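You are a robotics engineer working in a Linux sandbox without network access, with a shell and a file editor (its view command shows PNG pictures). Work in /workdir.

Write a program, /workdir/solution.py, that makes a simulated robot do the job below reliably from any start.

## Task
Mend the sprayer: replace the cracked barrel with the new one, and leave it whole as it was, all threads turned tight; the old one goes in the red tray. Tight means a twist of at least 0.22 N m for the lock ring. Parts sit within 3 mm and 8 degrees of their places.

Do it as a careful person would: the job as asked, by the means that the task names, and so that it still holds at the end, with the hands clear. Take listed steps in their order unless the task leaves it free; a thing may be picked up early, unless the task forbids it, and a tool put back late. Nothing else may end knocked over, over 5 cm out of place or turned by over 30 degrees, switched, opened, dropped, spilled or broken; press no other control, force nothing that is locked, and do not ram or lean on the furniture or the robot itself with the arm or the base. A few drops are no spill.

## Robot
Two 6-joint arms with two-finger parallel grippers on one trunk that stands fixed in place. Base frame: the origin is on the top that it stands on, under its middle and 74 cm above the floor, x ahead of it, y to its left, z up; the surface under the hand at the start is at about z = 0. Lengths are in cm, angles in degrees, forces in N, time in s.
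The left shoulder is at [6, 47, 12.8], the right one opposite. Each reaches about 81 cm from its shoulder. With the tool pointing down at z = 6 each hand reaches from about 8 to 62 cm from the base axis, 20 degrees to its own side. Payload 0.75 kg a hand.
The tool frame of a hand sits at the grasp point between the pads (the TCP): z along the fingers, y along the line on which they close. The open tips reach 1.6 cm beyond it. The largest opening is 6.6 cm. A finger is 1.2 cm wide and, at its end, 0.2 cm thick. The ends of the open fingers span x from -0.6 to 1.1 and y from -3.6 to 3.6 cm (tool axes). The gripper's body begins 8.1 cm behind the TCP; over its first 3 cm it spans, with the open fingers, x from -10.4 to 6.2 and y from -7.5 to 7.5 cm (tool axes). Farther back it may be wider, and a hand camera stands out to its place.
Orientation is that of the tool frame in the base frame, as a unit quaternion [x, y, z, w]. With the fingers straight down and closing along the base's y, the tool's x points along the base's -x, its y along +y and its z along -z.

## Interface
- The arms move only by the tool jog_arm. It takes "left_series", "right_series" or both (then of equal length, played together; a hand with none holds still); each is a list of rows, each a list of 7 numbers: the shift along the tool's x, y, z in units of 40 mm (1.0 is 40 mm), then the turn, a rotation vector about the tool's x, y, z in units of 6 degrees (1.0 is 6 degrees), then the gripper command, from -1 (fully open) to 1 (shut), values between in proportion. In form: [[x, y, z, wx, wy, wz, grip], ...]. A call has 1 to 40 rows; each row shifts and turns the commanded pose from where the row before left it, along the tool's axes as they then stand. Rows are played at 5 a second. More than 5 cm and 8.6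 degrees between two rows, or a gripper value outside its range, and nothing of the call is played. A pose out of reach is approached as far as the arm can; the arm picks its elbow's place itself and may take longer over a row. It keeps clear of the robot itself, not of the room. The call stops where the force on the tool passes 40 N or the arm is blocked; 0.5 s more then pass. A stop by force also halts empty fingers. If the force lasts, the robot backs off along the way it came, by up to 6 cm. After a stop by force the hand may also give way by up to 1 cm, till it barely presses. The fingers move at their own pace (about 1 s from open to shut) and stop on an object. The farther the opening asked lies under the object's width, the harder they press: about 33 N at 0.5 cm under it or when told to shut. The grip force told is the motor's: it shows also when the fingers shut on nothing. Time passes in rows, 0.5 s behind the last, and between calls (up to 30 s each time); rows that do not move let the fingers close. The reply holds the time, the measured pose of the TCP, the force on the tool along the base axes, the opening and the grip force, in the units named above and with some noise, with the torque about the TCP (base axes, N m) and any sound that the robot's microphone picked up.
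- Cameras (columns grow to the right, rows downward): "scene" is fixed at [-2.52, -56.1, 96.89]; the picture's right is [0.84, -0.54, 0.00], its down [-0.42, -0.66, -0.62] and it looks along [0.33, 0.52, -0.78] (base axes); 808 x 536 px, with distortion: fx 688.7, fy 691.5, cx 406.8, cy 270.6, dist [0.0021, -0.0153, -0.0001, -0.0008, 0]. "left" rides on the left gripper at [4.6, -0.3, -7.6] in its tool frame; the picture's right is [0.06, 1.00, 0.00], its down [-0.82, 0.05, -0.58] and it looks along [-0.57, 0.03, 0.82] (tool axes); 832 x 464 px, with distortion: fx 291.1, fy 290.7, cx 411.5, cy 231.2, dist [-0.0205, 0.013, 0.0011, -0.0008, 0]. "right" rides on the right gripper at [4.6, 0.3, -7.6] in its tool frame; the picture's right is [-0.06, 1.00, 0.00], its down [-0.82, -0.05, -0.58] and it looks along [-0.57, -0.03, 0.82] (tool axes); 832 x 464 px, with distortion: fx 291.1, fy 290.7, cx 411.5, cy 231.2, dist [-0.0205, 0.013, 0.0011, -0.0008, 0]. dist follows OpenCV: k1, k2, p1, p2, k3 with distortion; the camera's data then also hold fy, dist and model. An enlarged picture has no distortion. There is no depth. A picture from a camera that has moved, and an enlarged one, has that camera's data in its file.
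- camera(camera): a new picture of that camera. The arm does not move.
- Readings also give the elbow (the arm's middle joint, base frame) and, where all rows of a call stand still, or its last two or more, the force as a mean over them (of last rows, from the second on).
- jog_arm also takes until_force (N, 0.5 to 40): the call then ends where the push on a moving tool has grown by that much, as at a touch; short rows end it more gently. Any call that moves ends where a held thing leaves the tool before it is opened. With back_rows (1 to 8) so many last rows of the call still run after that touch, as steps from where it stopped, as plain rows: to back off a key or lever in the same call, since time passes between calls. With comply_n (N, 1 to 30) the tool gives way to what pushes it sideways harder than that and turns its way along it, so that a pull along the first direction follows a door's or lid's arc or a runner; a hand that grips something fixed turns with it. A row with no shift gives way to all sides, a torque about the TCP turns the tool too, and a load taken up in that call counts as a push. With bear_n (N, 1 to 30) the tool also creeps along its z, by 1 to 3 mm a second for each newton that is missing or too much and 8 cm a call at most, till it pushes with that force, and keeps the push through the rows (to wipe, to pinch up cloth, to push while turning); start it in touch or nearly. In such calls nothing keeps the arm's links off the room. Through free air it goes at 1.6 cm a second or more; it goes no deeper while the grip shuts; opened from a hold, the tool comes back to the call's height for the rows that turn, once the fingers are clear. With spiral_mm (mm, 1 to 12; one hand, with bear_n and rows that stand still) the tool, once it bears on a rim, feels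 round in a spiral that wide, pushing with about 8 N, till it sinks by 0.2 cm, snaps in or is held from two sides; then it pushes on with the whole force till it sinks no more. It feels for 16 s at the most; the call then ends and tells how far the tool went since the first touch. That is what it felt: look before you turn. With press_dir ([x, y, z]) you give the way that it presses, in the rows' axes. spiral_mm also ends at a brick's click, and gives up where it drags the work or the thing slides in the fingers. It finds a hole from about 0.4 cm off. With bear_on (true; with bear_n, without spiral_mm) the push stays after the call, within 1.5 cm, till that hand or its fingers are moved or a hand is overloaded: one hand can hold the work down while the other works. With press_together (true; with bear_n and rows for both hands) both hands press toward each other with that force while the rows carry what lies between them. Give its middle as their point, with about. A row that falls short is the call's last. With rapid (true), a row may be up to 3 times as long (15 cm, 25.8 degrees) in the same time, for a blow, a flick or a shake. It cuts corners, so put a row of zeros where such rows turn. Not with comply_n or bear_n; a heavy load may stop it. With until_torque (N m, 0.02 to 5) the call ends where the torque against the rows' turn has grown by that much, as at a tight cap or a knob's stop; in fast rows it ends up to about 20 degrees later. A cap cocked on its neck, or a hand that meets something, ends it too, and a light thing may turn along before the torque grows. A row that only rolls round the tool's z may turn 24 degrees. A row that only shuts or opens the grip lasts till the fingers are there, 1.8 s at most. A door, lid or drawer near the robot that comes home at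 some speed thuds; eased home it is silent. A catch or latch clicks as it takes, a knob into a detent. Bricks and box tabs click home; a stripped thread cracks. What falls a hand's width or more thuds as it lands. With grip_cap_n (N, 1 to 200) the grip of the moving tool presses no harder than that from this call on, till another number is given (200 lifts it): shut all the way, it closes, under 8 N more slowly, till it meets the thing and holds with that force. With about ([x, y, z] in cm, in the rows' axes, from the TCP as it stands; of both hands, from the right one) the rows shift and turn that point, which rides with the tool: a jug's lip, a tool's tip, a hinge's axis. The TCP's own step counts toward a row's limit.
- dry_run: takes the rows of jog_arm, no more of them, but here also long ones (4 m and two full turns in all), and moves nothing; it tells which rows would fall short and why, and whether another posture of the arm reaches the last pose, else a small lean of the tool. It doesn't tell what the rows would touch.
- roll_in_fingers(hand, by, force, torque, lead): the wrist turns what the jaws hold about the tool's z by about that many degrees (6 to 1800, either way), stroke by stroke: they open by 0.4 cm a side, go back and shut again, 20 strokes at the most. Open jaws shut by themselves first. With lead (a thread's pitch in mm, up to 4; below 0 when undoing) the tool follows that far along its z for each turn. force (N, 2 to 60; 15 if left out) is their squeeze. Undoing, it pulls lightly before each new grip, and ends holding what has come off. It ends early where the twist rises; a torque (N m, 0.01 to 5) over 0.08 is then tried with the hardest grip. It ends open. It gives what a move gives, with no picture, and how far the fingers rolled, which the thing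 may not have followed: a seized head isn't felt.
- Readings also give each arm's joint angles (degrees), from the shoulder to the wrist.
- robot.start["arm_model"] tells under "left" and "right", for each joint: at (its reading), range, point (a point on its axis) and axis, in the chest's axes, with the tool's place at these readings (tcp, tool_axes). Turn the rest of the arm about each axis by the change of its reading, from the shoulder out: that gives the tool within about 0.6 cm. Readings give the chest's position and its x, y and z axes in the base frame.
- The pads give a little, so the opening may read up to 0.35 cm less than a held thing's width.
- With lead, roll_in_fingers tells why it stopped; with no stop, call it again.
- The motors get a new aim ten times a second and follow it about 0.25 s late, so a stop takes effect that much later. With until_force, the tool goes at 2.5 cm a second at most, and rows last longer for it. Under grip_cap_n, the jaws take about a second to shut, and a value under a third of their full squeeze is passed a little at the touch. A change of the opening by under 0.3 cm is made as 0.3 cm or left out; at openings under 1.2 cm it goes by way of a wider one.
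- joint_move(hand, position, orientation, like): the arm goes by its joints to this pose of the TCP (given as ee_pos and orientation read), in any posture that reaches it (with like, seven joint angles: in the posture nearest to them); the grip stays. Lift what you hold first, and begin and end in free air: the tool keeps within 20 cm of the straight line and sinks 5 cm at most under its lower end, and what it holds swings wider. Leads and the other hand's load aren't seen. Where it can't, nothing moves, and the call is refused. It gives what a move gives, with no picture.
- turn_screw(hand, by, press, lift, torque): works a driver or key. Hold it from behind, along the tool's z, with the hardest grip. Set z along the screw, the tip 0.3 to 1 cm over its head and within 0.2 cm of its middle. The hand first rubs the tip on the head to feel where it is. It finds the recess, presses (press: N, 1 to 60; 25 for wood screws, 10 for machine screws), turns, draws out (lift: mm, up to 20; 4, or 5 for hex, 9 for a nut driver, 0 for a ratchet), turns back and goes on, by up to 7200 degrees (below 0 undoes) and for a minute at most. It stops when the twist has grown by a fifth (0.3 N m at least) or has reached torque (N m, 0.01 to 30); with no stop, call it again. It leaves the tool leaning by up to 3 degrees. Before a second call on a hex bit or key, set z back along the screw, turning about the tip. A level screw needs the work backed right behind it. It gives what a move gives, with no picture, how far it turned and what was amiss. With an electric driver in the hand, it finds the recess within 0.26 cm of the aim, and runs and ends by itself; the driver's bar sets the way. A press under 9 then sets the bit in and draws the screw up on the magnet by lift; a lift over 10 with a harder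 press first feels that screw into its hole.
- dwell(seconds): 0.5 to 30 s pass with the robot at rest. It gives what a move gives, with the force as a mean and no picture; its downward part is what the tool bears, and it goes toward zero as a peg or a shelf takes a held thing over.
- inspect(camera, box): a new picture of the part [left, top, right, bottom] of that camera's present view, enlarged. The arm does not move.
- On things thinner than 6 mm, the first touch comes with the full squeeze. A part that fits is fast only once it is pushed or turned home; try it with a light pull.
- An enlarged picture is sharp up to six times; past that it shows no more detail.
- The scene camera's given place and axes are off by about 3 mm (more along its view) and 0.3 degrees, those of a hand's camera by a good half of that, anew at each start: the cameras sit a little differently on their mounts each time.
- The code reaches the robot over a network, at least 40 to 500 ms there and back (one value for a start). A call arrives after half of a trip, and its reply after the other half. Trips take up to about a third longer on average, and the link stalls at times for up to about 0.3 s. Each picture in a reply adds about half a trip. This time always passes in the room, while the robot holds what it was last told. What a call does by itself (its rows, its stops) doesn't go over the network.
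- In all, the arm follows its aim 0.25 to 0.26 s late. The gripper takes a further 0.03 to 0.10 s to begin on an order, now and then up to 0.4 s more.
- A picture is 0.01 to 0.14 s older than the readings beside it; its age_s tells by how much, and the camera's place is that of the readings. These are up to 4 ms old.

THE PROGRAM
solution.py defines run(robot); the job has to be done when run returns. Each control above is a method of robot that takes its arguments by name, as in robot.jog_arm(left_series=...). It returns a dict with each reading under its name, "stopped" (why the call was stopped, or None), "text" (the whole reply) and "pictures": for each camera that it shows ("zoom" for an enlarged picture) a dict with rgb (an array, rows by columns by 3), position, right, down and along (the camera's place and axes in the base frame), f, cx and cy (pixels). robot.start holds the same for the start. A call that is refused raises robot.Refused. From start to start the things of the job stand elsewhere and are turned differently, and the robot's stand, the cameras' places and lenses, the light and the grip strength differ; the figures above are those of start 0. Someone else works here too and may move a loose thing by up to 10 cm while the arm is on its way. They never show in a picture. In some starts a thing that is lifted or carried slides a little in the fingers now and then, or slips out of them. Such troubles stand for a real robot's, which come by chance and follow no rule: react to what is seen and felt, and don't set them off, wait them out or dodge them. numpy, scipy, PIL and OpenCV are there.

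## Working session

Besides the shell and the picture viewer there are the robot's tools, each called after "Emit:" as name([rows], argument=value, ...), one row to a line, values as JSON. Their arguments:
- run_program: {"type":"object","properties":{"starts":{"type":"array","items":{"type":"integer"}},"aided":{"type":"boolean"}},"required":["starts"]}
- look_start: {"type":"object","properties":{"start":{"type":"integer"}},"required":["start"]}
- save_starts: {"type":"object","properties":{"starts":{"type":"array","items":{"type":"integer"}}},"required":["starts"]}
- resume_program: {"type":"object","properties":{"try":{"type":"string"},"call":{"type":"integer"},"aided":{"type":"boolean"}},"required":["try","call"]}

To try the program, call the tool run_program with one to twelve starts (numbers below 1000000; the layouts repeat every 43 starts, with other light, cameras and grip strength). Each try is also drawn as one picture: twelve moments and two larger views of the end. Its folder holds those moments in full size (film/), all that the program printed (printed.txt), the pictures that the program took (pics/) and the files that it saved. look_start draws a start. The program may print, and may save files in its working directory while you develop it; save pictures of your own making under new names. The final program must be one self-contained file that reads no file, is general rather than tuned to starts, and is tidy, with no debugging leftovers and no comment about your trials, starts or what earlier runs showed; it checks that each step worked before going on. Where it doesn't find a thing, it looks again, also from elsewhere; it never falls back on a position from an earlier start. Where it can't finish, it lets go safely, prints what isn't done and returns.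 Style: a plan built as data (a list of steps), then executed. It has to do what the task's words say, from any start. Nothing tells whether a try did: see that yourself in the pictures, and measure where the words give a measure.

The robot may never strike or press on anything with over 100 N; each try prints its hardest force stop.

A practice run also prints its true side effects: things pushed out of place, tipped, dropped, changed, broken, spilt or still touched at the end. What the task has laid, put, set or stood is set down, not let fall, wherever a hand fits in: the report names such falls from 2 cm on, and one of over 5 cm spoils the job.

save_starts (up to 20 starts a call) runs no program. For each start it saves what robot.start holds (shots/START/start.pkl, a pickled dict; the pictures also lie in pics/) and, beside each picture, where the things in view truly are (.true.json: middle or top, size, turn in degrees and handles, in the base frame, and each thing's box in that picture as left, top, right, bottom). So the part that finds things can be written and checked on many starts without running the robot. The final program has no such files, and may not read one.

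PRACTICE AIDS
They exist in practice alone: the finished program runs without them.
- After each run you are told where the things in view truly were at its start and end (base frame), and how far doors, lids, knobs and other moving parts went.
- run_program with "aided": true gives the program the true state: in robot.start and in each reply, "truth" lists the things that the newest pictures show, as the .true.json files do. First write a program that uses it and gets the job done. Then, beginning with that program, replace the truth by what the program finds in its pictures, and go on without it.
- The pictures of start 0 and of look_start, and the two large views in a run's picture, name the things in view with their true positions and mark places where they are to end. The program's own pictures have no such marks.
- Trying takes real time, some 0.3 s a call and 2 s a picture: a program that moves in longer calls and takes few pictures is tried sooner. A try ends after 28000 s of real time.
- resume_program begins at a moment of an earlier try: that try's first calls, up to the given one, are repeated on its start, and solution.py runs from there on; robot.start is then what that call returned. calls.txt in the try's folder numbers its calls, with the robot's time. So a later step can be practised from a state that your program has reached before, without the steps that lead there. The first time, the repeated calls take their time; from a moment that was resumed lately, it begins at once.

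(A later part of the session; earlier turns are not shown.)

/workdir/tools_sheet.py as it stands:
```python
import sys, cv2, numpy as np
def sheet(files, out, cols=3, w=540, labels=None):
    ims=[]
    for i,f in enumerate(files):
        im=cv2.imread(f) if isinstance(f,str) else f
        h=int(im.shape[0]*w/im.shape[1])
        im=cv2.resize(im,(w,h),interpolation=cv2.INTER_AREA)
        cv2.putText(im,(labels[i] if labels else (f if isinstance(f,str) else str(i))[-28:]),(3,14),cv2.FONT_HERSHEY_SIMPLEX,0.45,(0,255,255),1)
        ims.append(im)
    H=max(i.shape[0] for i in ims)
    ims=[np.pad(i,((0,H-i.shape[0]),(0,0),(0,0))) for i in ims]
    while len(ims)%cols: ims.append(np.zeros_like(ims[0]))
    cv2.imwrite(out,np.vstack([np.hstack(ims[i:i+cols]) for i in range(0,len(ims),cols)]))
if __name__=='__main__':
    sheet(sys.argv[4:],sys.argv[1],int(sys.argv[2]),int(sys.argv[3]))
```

```bash
cd /workdir; ls runs/016_start0 runs/016_start0/film; cut -c1-190 runs/016_start1/printed.txt | sed -n '95,215p'; tail -30 runs/016_start0/printed.txt | cut -c1-250
```

```text
runs/016_start0:
calls.pkl
calls.txt
film
film.png
fits.pkl
pics
points.pkl
printed.txt
solution.py

runs/016_start0/film:
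00_0s.png
01_26s.png
02_58s.png
03_80s.png
04_118s.png
05_150s.png
06_218s.png
07_273s.png
08_388s.png
09_483s.png
10_632s.png
11_680s.png
 63  136.8   hold_sprayer
 63  136.8   reach_for plunger
 64  139.7    travel L <[18.2  7.5 25.5] y104 t179.7> off [-0.18  0.43  0.81] 1.6 q [-73.  10.  71.   1.  98.   3.]
 65  139.7    locate sprayer q0.94 s0.92 [18.12  7.46  7.94] y-77.8 t0.3 TRUE [17.4, 7.0, 7.9] y-78 t0
 67  142.2    locate sprayer q0.90 s0.90 [18.12  7.45  7.92] y-77.9 t0.4 TRUE [17.4, 7.0, 7.9] y-78 t0
 69  145.9    settle L 1 calls off [-0.02 -0.06 -0.16] 0.3
 70  147.7   shut L [200] None [18.16  7.44 19.34] w2.84 F[ 0.9 -5.1  3.3] tw0.03 q6 3.2
 71  150.6  park L
 72  156.6   travel L <[32.15 47.   13.75] y180 t180.0> off [ 0.27 -0.54 -0.47] 1.3 q [ -1. -14. 124.  -1.  71.   0.]
 73  156.6   hold q0.99 s0.72 foot [0.66 0.06 8.88] axis [ -6.2   -0.52 -56.96] mid [32.17 46.44  8.87] TRUE [31.8, 46.0, 9.1] y-5 t8
 73  156.6   set_down L <[32. 47.  0.] y0 t0.0>
 74  159.0    settle L 1 calls off [-0.08 -0.01  0.09] 0.3
 75  163.3    bear L [3.00 3.50] 1.54 [31.63 47.03  8.66] w2.66 F[-0.8  0.5  5.9] tw-0.07 q6 1.0
 76  166.3    bear L [3.00 2.22] 0.01 [31.66 47.03  8.65] w2.66 F[-0.5  0.6  8.9] tw-0.02 q6 1.1
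 77  167.7    open L [5.68] None [31.58 47.03  8.51] w5.69 F[2.3 1.  2.5] tw-0.00 q6 1.1
done: take out the plunger
 78  169.9  === STEP 6 unscrew the lock ring real 238 s
 78  169.9  hold_sprayer
 78  169.9  reach_for lock ring -135.00
 79  176.8   travel L <[18.    7.68 23.5 ] y-31 t179.6> off [ 0.15  0.29 -0.03] 1.2 q [-73.  10.  76.   1.  94. 138.]
 80  176.8   locate sprayer q0.85 s0.92 [18.12  7.49  7.96] y-78.2 t1.0 TRUE [17.3, 7.0, 8.0] y-78 t1
 82  179.3   locate sprayer q0.82 s0.85 [18.16  7.49  7.96] y-78.2 t0.9 TRUE [17.3, 7.0, 7.9] y-78 t1
 84  183.2   settle L 1 calls off [0.07 0.02 0.08] 0.3
 84  183.2  stroke -1
 85  184.2   open L [] None [18.1   7.85 16.79] w6.59 F[  2.8 -10.1   1.3] tw0.02 q6 138.5
 86  185.2   roll L [-3.53] False [18.07  7.89 16.6 ] w6.59 F[  3.  -12.3   1.3] tw-0.08 q6 135.0
 92  191.9   settle L 6 calls off [ 0.22 -0.08  0.17] 0.4
 93  193.6   shut L [200] None [18.11  7.61 16.98] w5.26 F[-1.5  2.6  0.5] tw0.03 q6 138.0
 94  196.4  roll L [-30 3.00] False [17.13  7.18 17.05] w5.26 F[-2.3 -6.3  3.4] tw-0.06 q6 108.9
 96  201.8  roll L [-243.83 14.00] False [17.26  7.32 17.28] w5.22 F[-2.3 -1.5  2.1] tw-0.08 q6 -135.0
 96  201.8  stroke -1
 97  203.1   open L [] None [18.01  7.55 17.25] w6.59 F[-1.2  3.9 -0.2] tw0.02 q6 -135.5
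 98  206.7   roll L [270.47] False [18.09  7.5  17.27] w6.59 F[ 1.3 -3.6  2.4] tw-0.02 q6 134.3
104  213.3   settle L 6 calls off [0.47 0.03 0.42] 0.6
105  215.2   shut L [200] None [18.33  7.6  17.43] w5.29 F[-4.1  3.2 -0.5] tw-0.00 q6 137.8
107  221.6  roll L [-272.83 14.00] False [18.7   7.66 17.6 ] w5.29 F[ 0.  -3.7  4.6] tw-0.04 q6 -134.5
107  221.6  stroke -1
108  222.8   open L [] None [18.87  7.71 17.58] w6.59 F[-1.1  3.2 -1. ] tw-0.04 q6 -134.7
109  226.4   roll L [269.67] False [18.87  7.74 17.54] w6.59 F[-0.4 -1.3  1. ] tw-0.02 q6 134.2
112  230.3   settle L 3 calls off [-0.06  0.05  0.11] 0.1
113  232.2   shut L [200] None [17.88  7.91 17.35] w5.22 F[ 0.8 -1.4 -0.4] tw0.03 q6 138.2
115  238.0  roll L [-273.23 14.00] False [17.99  7.88 17.62] w5.22 F[ 2.8 -6.  -2.1] tw-0.05 q6 -134.6
116  239.2  open L [] None [17.91  7.88 17.63] w6.59 F[ 1.3 -3.7 -1.9] tw-0.02 q6 -135.3
done: unscrew the lock ring
117  241.3  === STEP 7 take off the lock ring real 390 s
117  241.3  draw_out lock ring
117  241.3   hold_sprayer
117  241.3   reach_for lock ring
118  246.3    travel L <[18.19  7.6  23.5 ] y104 t179.1> off [-0.05  0.13  0.57] 0.7 q [-73.   9.  76.  -1.  94.   3.]
119  246.3    locate sprayer q0.85 s0.91 [17.69  7.13  7.98] y-74.5 t0.3 TRUE [16.9, 6.6, 7.9] y-74 t0
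121  248.9    locate sprayer q0.80 s0.90 [17.69  7.1   7.97] y-74.5 t0.2 TRUE [16.9, 6.6, 7.9] y-74 t0
125  254.9    settle L 3 calls off [ 0.04  0.02 -0.  ] 0.4
126  256.8   shut L [200] None [17.71  7.1  17.34] w5.40 F[-2.3  7.4 -0.7] tw-0.02 q6 2.3
127  258.9  park L
128  267.1   travel L <[28.13 59.08  7.05] y-150 t180.0> off [-0.17 -0.63 -0.08] 2.7 q [ 29. -11. 134.  -2.  59.   1.]
129  267.1   hold q0.72 s0.84 foot [-0.33 -0.03  2.56] axis [  2.42  -1.66 -57.22] mid [28.22 58.47  5.7 ] TRUE [28.2, 58.2, 5.9] y36 t16
129  267.1   set_down L <[28. 59.  0.] y30 t0.0>
130  269.5    settle L 1 calls off [0.23 0.16 0.39] 1.2
131  273.7    bear L [3.00 3.50] 1.12 [27.98 59.1   3.05] w5.29 F[-2.3 -2.2  6.1] tw-0.05 q6 1.8
132  276.9    bear L [3.00 2.57] 0.03 [27.96 59.09  3.01] w5.29 F[-1.2 -1.2  6.1] tw-0.04 q6 1.8
133  278.1    open L [6.60] None [27.94 59.08  2.9 ] w6.59 F[-1.4  0.2  4.3] tw0.03 q6 1.8
done: take off the lock ring
134  280.4  === STEP 8 put the cracked barrel in the red tray real 465 s
134  280.4  draw_out cracked barrel
134  280.4   hold_sprayer
134  280.4   reach_for cracked barrel
135  285.2    travel L <[17.72  7.1  23.5 ] y104 t179.8> off [-0.02  0.21 -0.41] 1.7 q [-74.  11.  75.   1.  95.   2.]
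136  285.2    locate sprayer q0.84 s0.91 [18.13  7.49  8.22] y-78.2 t4.4 TRUE [17.4, 7.0, 8.2] y-78 t4
138  287.6    locate sprayer q0.80 s0.91 [18.13  7.49  8.18] y-78.0 t4.7 TRUE [17.4, 7.0, 8.2] y-78 t4
142  293.1    settle L 3 calls off [-0.   -0.01  0.03] 0.2
143  294.9   shut L [200] None [18.23  8.35 18.29] w2.84 F[-1.2 -0.5  3.4] tw0.01 q6 4.9
145  304.5  travel L <[31.89 32.86 17.93] y-98 t180.0> off [-0.37 -0.33 -0.2 ] 0.9 q [ -29.  -11.  112.   -1.   80. -111.]
146  304.5  locate red tray q0.99 s0.84 [31.86 33.05  1.17] y82.6 t1.1 TRUE [31.3, 32.6, 1.2] y-97 t0
146  304.5  hold q0.84 s0.88 foot [ 0.29 -0.11 10.66] axis [ -1.84  -0.14 -57.27] mid [31.56 32.36 12.36] TRUE [31.0, 31.9, 12.4] y74 t3
146  304.5  set_down L <[31.86 33.05  0.03] y82 t0.0>
147  307.4   settle L 1 calls off [0.26 0.18 0.41] 1.0
148  311.7   bear L [3.00 3.50] 1.28 [31.98 33.11 11.03] w2.81 F[ 1.5 -0.4  2.8] tw0.01 q6 -112.1
149  314.9   bear L [3.00 2.43] 0.01 [31.99 33.1  11.02] w2.81 F[ 3.  -0.6  5.8] tw-0.01 q6 -112.1
150  316.3   open L [5.75] None [31.97 33.11 11.01] w5.72 F[-0.5  0.1  2.6] tw0.04 q6 -112.1
done: put the cracked barrel in the red tray
151  318.5  === STEP 9 put in the new barrel real 521 s
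151  318.5  bring new barrel
151  318.5  hold_sprayer
151  318.5  pick_up L new barrel <[18.09 24.71 -0.18] y-60 t0.0> <[ 0.15  0.   10.9 ] y180 t180.0>
152  323.6   travel L <[18.17 24.58 17.72] y120 t180.0> off [ 0.15 -0.06  0.58] 1.0 q [-62. -19. 118.   1.  80.  -2.]
153  323.6   locate new barrel q0.74 s1.00 [18.14 25.    5.22] y-60.1 t0.1 TRUE [17.6, 24.6, 5.3] y175 t0
155  327.2   settle L 1 calls off [-0.01 -0.04  0.02] 0.5
156  327.2   locate new barrel q0.66 s1.00 [18.14 24.95  5.17] y-60.1 t0.3 TRUE [17.6, 24.6, 5.3] y175 t0
158  330.7   settle L 1 calls off [ 0.07  0.03 -0.03] 0.1
159  332.3   shut L [200] None [18.24 24.85 10.65] w2.84 F[ 2.9 -4.   6.9] tw-0.05 q6 -1.2
160  334.3  insert new barrel 7.30
161  338.1   travel L <[18.31  9.25 29.91] y104 t175.3> off [-0.09  0.18  0.5 ] 0.8 q [-71.   6.  68.  -2. 101.   4.]
162  338.1   locate sprayer q0.98 s0.66 [18.07  7.48  8.17] y-77.9 t3.5 TRUE [17.3, 7.0, 8.2] y-78 t3
162  338.1   hold q0.60 s0.90 foot [ 0.21 -0.07 10.85] axis [ -0.37   0.56 -57.3 ] mid [18.17  9.1  24.86] TRUE [17.3, 8.6, 25.0] y154 t5
164  341.5   settle L 2 calls off [-0.08 -0.12 -0.07] 0.5
165  341.5   locate sprayer q0.96 s0.61 [18.09  7.47  8.15] y-77.8 t3.5 TRUE [17.3, 7.0, 8.2] y-78 t3
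165  341.5   hold q0.59 s0.87 foot [ 0.18  0.02 10.89] axis [ -0.34   0.4  -57.3 ] mid [18.17  8.37 22.83] TRUE [17.3, 7.9, 22.9] y154 t4
171  349.1   settle L 6 calls off [-0.05  0.02  0.21] 0.5
172  353.9   bear L [4.00 4.00] 2.38 [18.04  8.66 25.43] w2.81 F[ 2.7 -7.9  8. ] tw0.03 q6 4.5
173  358.7   bear L [4.00 4.00] 0.02 [18.02  8.69 25.41] w2.81 F[ 1.4 -5.6  6.3] tw0.05 q6 4.5
175  360.7   locate sprayer q0.99 s0.62 [17.96  7.48  8.16] y-77.8 t3.3 TRUE [17.2, 7.0, 8.2] y-78 t3
175  360.7   hold q0.60 s0.90 foot [ 0.05 -0.03 10.87] axis [  0.33   0.43 -57.3 ] mid [18.    8.77 24.25] TRUE [17.2, 8.3, 24.4] y153 t4
177  363.9   settle L 2 calls off [ 0.02 -0.09 -0.21] 0.2
178  363.9   locate sprayer q0.98 s0.61 [17.98  7.46  8.2 ] y-77.8 t3.5 TRUE [17.2, 7.0, 8.2] y-78 t3
178  363.9   hold q0.58 s0.90 foot [ 0.08 -0.03 10.84] axis [  0.13   0.44 -57.3 ] mid [18.07  8.37 22.74] TRUE [17.2, 7.9, 22.8] y154 t3
184  371.5   settle L 6 calls off [ 0.   -0.03 -0.04] 0.3
185  376.3   bear L [4.00 4.00] 2.11 [18.01  8.63 25.45] w2.81 F[ 2.5 -7.4  5.6] tw-0.01 q6 3.7
186  381.1   bear L [4.00 4.00] 0.03 [17.98  8.66 25.42] w2.81 F[ 2.2 -6.1 13.3] tw0.01 q6 3.6
188  383.1   locate sprayer q0.97 s0.61 [17.86  7.54  8.21] y-77.8 t3.8 TRUE [17.1, 7.1, 8.2] y-78 t4
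188  383.1   hold q0.56 s0.90 foot [-0.13 -0.04 10.87] axis [  1.25   0.58 -57.28] mid [17.82  8.78 23.78] TRUE [17.0, 8.3, 23.9] y153 t4
193  389.4   settle L 5 calls off [-0.08 -0.02  0.25] 0.4
194  389.4   locate sprayer q0.97 s0.61 [17.85  7.52  8.19] y-77.7 t3.8 TRUE [17.1, 7.1, 8.2] y-78 t3
194  389.4   hold q0.62 s0.89 foot [-0.08 -0.06 10.86] axis [  1.17   0.49 -57.29] mid [17.87  8.67 23.22] TRUE [17.0, 8.2, 23.3] y153 t4
196  392.5   settle L 2 calls off [ 0.05 -0.04 -0.07] 0.2
197  397.4   bear L [4.00 4.00] 2.11 [17.99  8.9  25.43] w2.81 F[ 2.8 -9.7  8.3] tw0.06 q6 4.2
198  402.2   bear L [4.00 4.00] 0.02 [17.97  8.96 25.41] w2.81 F[ 1.4 -5.5  7.1] tw0.07 q6 4.2
200  404.2   locate sprayer q0.99 s0.61 [17.85  7.51  8.19] y-77.7 t3.4 TRUE [17.1, 7.0, 8.2] y-78 t3
200  404.2   hold q0.59 s0.90 foot [-0.31 -0.02 10.86] axis [  2.58   0.46 -57.24] mid [17.94  8.83 24.04] TRUE [17.1, 8.4, 24.2] y152 t5
201  406.4   settle L 1 calls off [0.13 0.05 0.09] 0.4
202  406.4   locate sprayer q1.00 s0.61 [17.84  7.49  8.2 ] y-77.7 t3.6 TRUE [17.1, 7.0, 8.2] y-78 t3
202  406.4   hold q0.66 s0.90 foot [-0.33 -0.11 10.83] axis [  2.64   0.9  -57.23] mid [18.06  8.54 23.07] TRUE [17.3, 8.1, 23.2] y152 t4
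286  619.0   locate dosing cup q1.00 s1.00 [15.98 20.85  1.97] y-60.1 t0.4 TRUE [15.9, 20.8, 2.1] y-81 t0
288  623.6   settle L 1 calls off [ 0.03 -0.03  0.02] 0.2
289  626.2   shut L [10] None [16.09 20.73  2.59] w4.64 F[0.1 0.4 6.4] tw0.02 q6 -9.1
290  628.4  insert dosing cup 16.50
291  632.5   travel L <[33.74 16.17 25.56] y133 t179.8> off [0.02 0.07 0.52] 1.0 q [-48.  11.  70.  -1.  99.  -1.]
292  632.5   locate sprayer q0.95 s0.49 [33.79 16.12  7.85] y-71.1 t0.4 TRUE [33.7, 16.2, 7.9] y-71 t0
292  632.5   hold q0.91 s0.63 foot [0.06 0.08 2.63] axis [  0.22  -0.3  -57.3 ] mid [33.77 16.32 25.5 ] TRUE [33.7, 16.3, 25.5] y-67 t1
298  642.1   settle L 6 calls off [-0.03 -0.33  0.3 ] 0.5
299  642.1   locate sprayer q0.94 s0.51 [33.81 16.16  7.87] y-71.1 t0.4 TRUE [33.7, 16.2, 7.9] y-71 t0
299  642.1   hold q1.00 s0.64 foot [0.04 0.12 2.66] axis [  0.8   -0.47 -57.29] mid [33.71 16.04 23.77] TRUE [33.7, 16.0, 23.8] y-67 t1
301  646.0   settle L 2 calls off [0.05 0.03 0.05] 0.4
302  651.1   bear L [4.00 4.00] 4.14 [33.74 16.31 19.13] w4.64 F[ 6.  -6.7  6.3] tw0.00 q6 -0.6
303  653.8   bear L [4.00 1.63] 0.04 [33.77 16.29 19.09] w4.64 F[ 6.5 -6.2  6.2] tw-0.05 q6 -0.5
304  655.4  open L [] None [33.79 16.29 19.09] w6.59 F[ 2.4 -1.1  1.8] tw-0.00 q6 -0.6
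306  657.6  locate sprayer q0.92 s0.91 [33.76 16.13  7.85] y-71.1 t0.6 TRUE [33.7, 16.2, 7.9] y-71 t0
done: put on the dosing cup
306  657.6  === STEP 14 slide the sprayer back real 1129 s
306  657.6  go_home L
307  662.0   travel L <[29. 47. 33.] y180 t180.0> off [ 0.15 -0.01  0.02] 1.0 q [  1. -21.  91.  -1. 109.   0.]
307  662.0  hold_sprayer
308  663.4  shut R [200] None [36.08  8.55  9.37] w1.31 F[-6.7 -4.2  1.1] tw-0.03 q6 62.4
308  663.4  slide <[30.99  8.17  0.06] y-76 t0.0>
311  670.2  open R [5.00] None [33.28  0.51  9.23] w5.02 F[ 0.2  0.2 -0.5] tw-0.07 q6 49.5
done: slide the sprayer back
312  673.0  === STEP 15 take the hands clear real 1160 s
312  673.0  go_home L
312  673.0  go_home R
314  680.1   travel R <[ 29. -47.  33.] y180 t180.0> off [ 0.23 -0.01  0.1 ] 1.4 q [  0. -20.  90.  -0. 111.   0.]
done: take the hands clear
314  680.1  END real 1164 s cpu 25 s
```

View /workdir/start0/pics/000_scene.png

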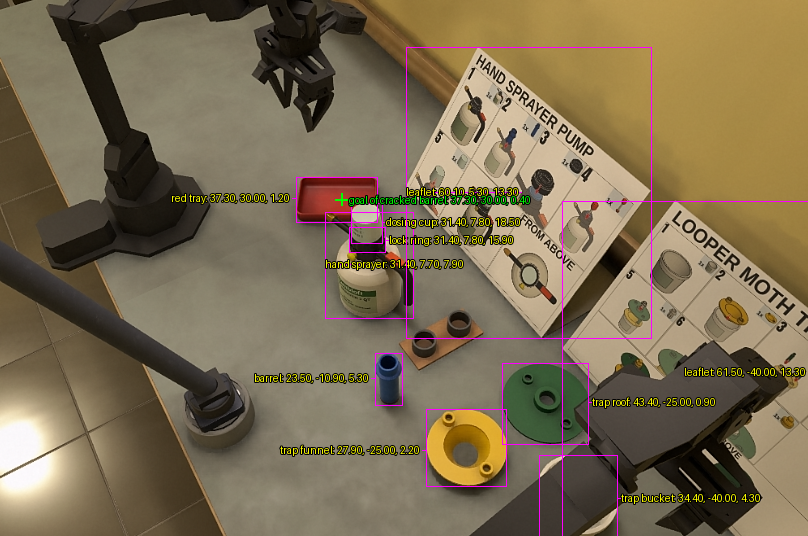

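```bash
cd /workdir; grep -l spiral runs/*/calls.txt; grep -h spiral runs/*/calls.txt | cut -c1-300; grep -h -i "spiral\|felt\|sank" runs/*/printed.txt | cut -c1-400; grep -h NOTE runs/01[4-7]*/printed.txt | cut -c1-260 | sort | uniq | head -20; cat dev/load.py; tail -5 runs/016_start5/printed.txt | cut -c1-300
```

```text
  TRUTH spiral [('cracked barrel', [30.3, 14.1, 13.6], -93.0, 3)]
237  536.1     NOTE jog_arm ['stopped in row 5 (left hand): the torque grew by the amount asked; the commanded pose is now the measured one']
import glob,pickle,sys,json,time
sys.path.insert(0,'/workdir')
def source(upto='z'):
    return ''.join(open(f).read() for f in sorted(glob.glob('/workdir/src/*.py')) if f.split('/')[-1][0]<=upto)
open('/workdir/tmp/all.py','w').write(source())
exec(compile(source(),'/workdir/tmp/all.py','exec'))
np.set_printoptions(precision=2,suppress=True,linewidth=170)
from tools_sheet import sheet
def log(n): return pickle.load(open(glob.glob(f'/workdir/runs/{n:03d}_*')[0]+'/log.pkl','rb'))
def start(s): return pickle.load(open(f'/workdir/shots/{s}/start.pkl','rb'))
def truths(s):
    T={}
    for c in('scene','left','right'):
        for t in json.load(open(f'/workdir/shots/{s}/pics/000_{c}.true.json'))['things']: T[t['name']]=t
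    return T
def draw(view,items,crop=True,size=540,others=()):
    im=view.rgb[:,:,::-1].copy(); m=view.blocked_at<999; im[m]=im[m]//4*3+np.array([40,0,0],np.uint8)
    E=[Edges(view,s,p,others,step=.2) for s,p in items]; px=np.vstack([e.pixels for e in E]+[np.zeros((0,2))])
    lo,hi=(px.min(0),px.max(0)) if crop and len(px) else (np.zeros(2),view.size)
    mid=(lo+hi)/2; w=max(hi[0]-lo[0],(hi[1]-lo[1])*1.33)*(1.15 if crop else 1)+8; k=size/w
    M=np.array([[k,0,size/2-k*mid[0]],[0,k,size*.375-k*mid[1]]]); im=cv2.warpAffine(im,M,(size,int(size*.75)),flags=cv2.INTER_CUBIC)
    for u in px@M[:,:2].T+M[:,2]: cv2.circle(im,(int(u[0]*8),int(u[1]*8)),7 if crop else 4,(0,255,0),-1,cv2.LINE_AA,3)
    return im
def truth(e,name):
    for t in e['truth'] or []:
        if t['name']==name: return t
def qof(st,h): return np.delete(st[h+'_joint angles'],2)*MIRRORS[h]
def tool(st,h): return Pose(st[h+'_ee_pos'],Rotation.from_quat(st[h+'_orientation']).as_matrix())
  File "solution.py", line 857, in call
    raise Trouble(f"a move of the {self.side} arm was refused: {refusal}")
<run_path>.Trouble: a move of the left arm was refused: it found no way there; nothing moved

 24   56.4  END real 55 s cpu 17 s
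```

```bash
cd /workdir/dev; python3 fits.py 16.0 12 15 18 24 142 145 151 153 163 197 -big
```

```text
15
```

View /workdir/tmp/a.png

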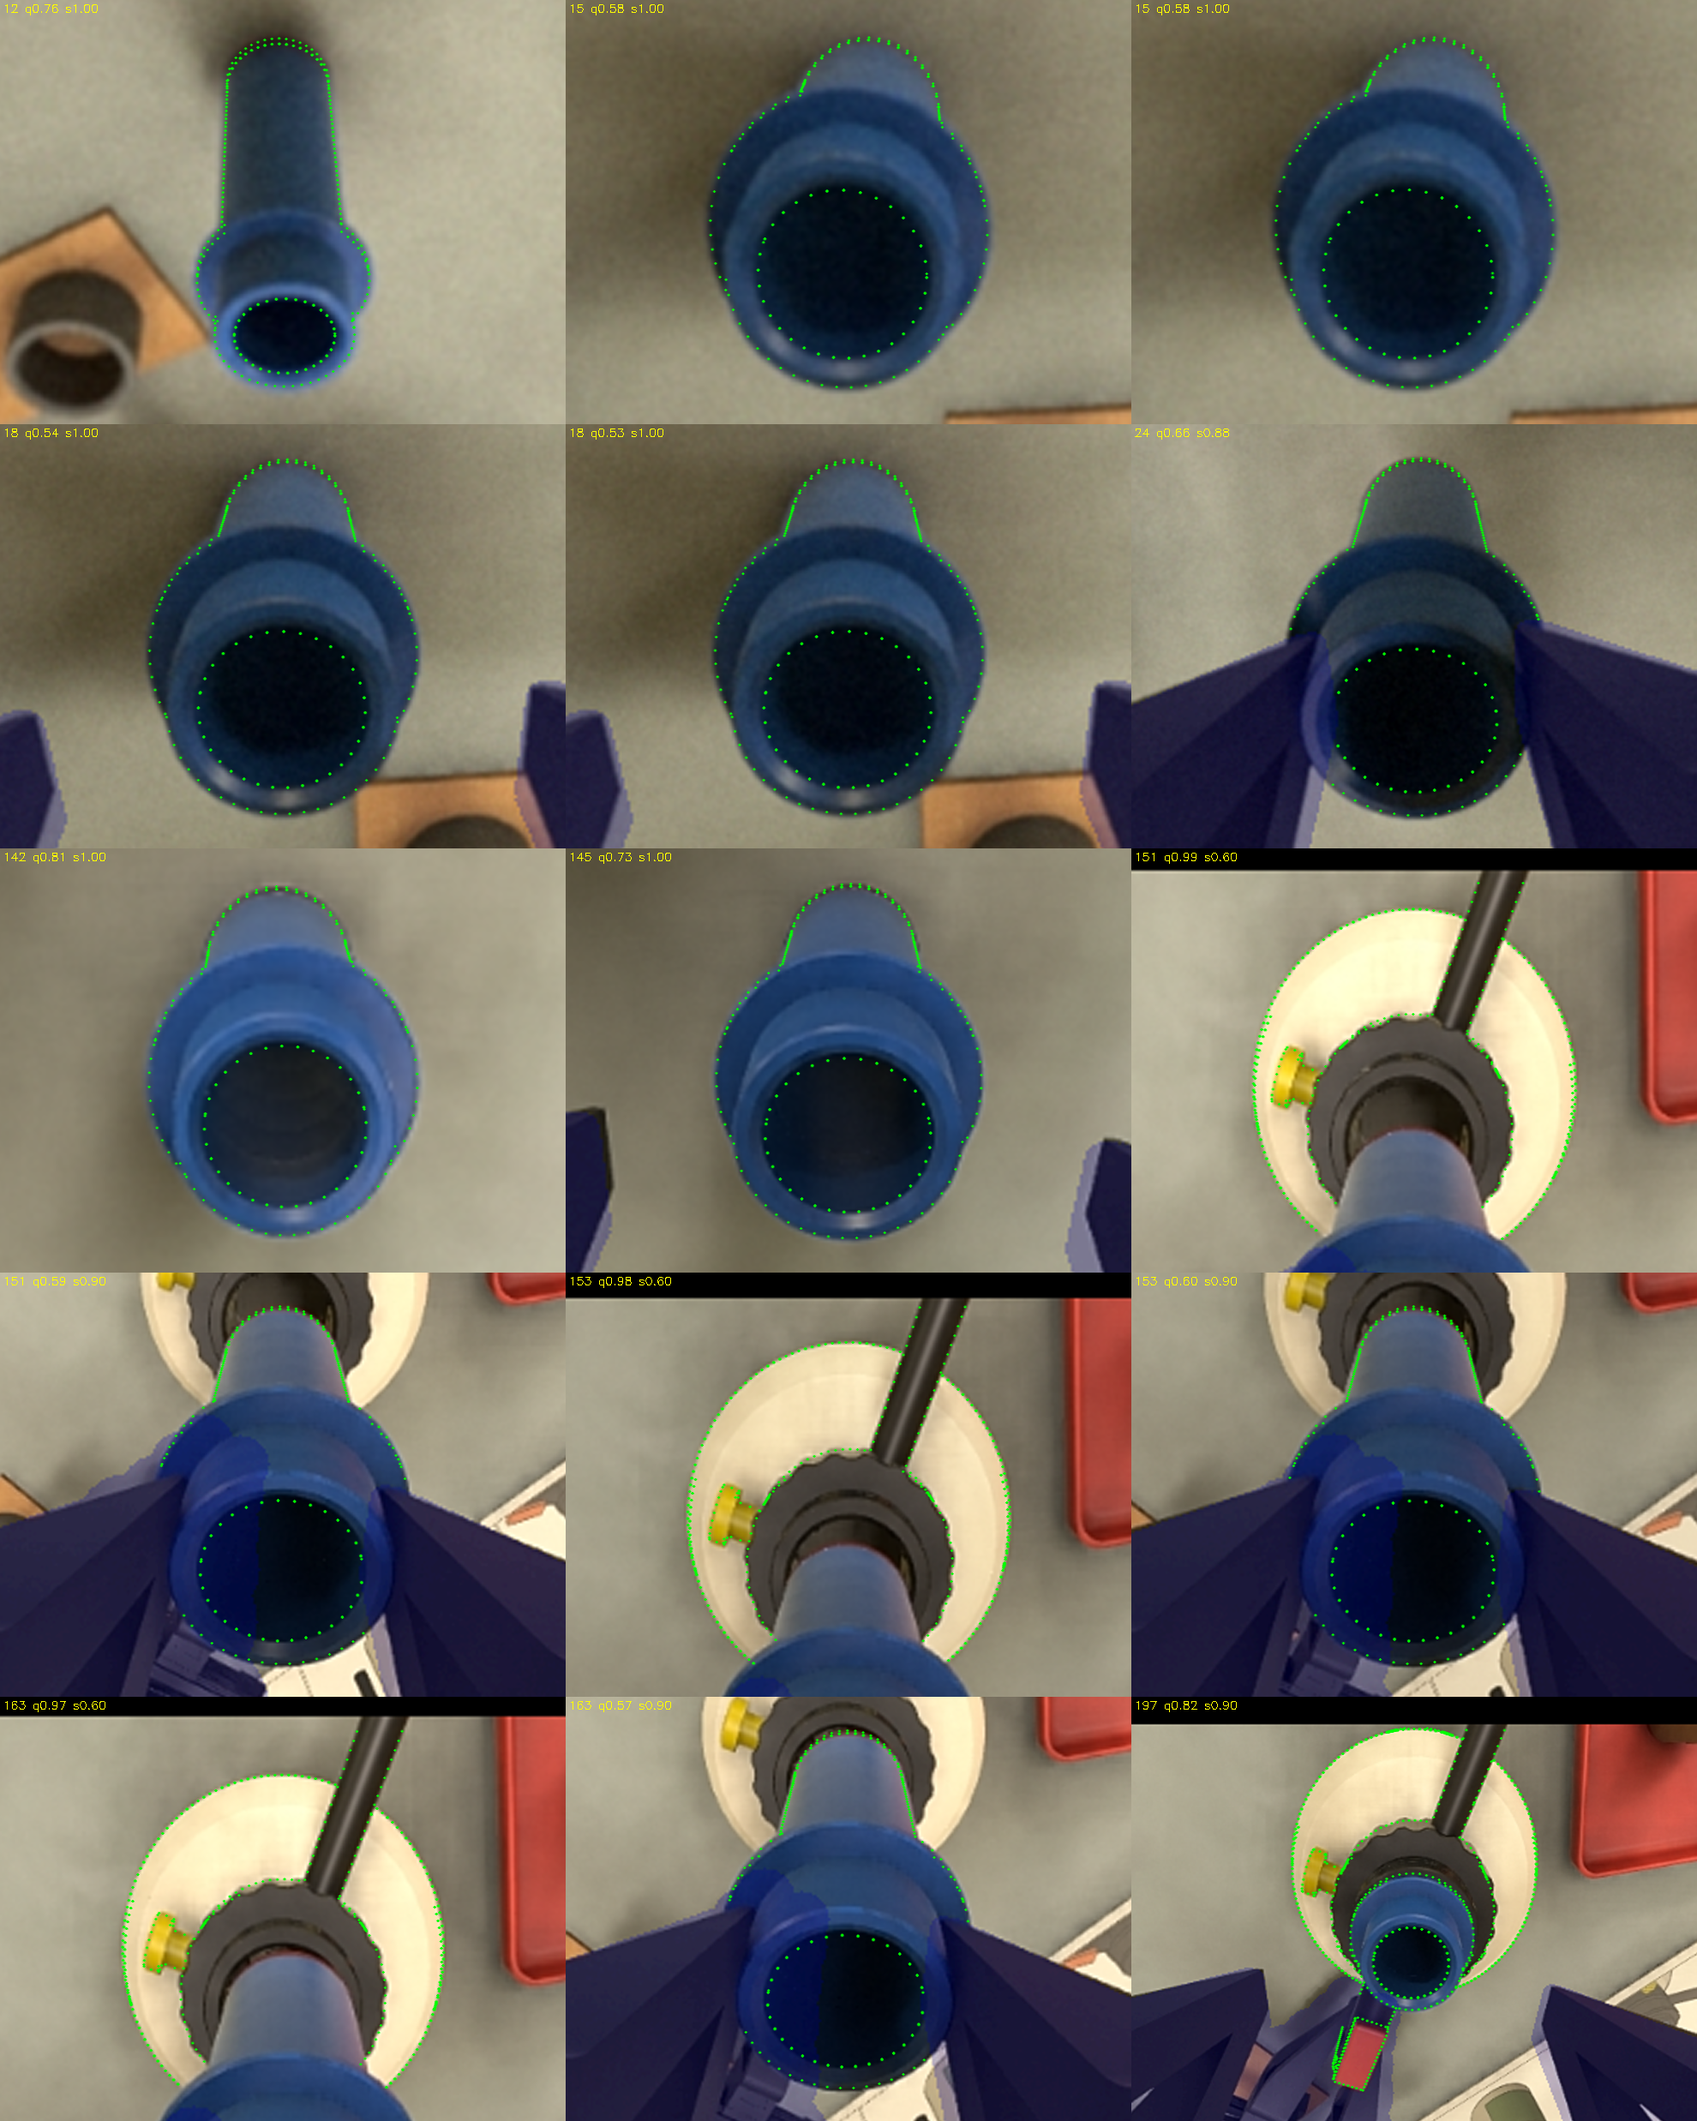

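```bash
cd /workdir; r=$(grep -l "TRUTH spiral" runs/*/printed.txt); echo $r; d=$(dirname $r); grep -n -B3 -A3 spiral $d/solution.py | cut -c1-220; grep -B8 -A3 "TRUTH spiral" $r | cut -c1-420
```

```text
runs/010_start0/printed.txt
11-        short(g.shift('left',-2.5*E,n=10,until_force=5)); tr(g,'left','  then',B)
12-        if d[0]<-.4: break
13-        g.shift('left',3*E)
14:    r=g.take(robot.jog_arm(left_series=[[0,0,0,0,0,0,1]]*5,bear_n=6,spiral_mm=7)); short(r); print(r['text'][-300:]); g.cmd['left']=g.pose('left'); tr(g,'left','spiral',B)
15-    p=g.pose('left')[0]; short(g.shift('left',(16.5-p[2])*E,speed=.5,until_force=8)); tr(g,'left','in',B)
16-    g.setgrip('left',4.5); g.shift('left',8*E); T=tr(g,'scene','free'); O=xy(T,'cracked barrel'); P=xy(T,'lock ring')
17-    g.setgrip('left',6.6); g.goto('left',P+25*E,R); g.goto('left',P+5*E,R);  g.goto('left',P+2.1*E,R,speed=1); g.setgrip('left',0)
   | time: 415.5 | ee_pos: [29.99, 14.14, 18.74] | mean force: [6.54, -8.2, 3.09] | moment: [0.08, -0.03, 0.0] | grip_width: 2.79 | gripper_force: 33.2
h: 1.35
right_gripper_force: 33.1
right_joint angles: [59.0, 27.7, 0.0, 110.4, 145.2, 36.9, -157.2]
right_elbow: [15.9, -30.58, 36.61]
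left joints allow a turn about the tool's z of: [220.0, -120.0]
chest position: [-0.01, -0.01, 12.82]
chest axes: [[1.0, 0.0, 0.0], [0.0, 1.0, 0.0], [0.0, 0.0, 1.0]]
  TRUTH spiral [('cracked barrel', [30.3, 14.1, 13.6], -93.0, 3)]
   | time: 418.1 | ee_pos: [30.05, 14.17, 17.79] | moment: [-0.25, -0.17, -0.04] | grip_width: 2.79 | gripper_force: 32.8 | stopped in row 5 (left hand): the force on the tool changed by as much as was asked; the commanded pose now lie
  TRUTH in [('cracked barrel', [30.3, 14.1, 12.6], -93.0, 1)]
  TRUTH free [('cracked barrel', [30.3, 14.2, 12.6], -93.0, 0)]
```

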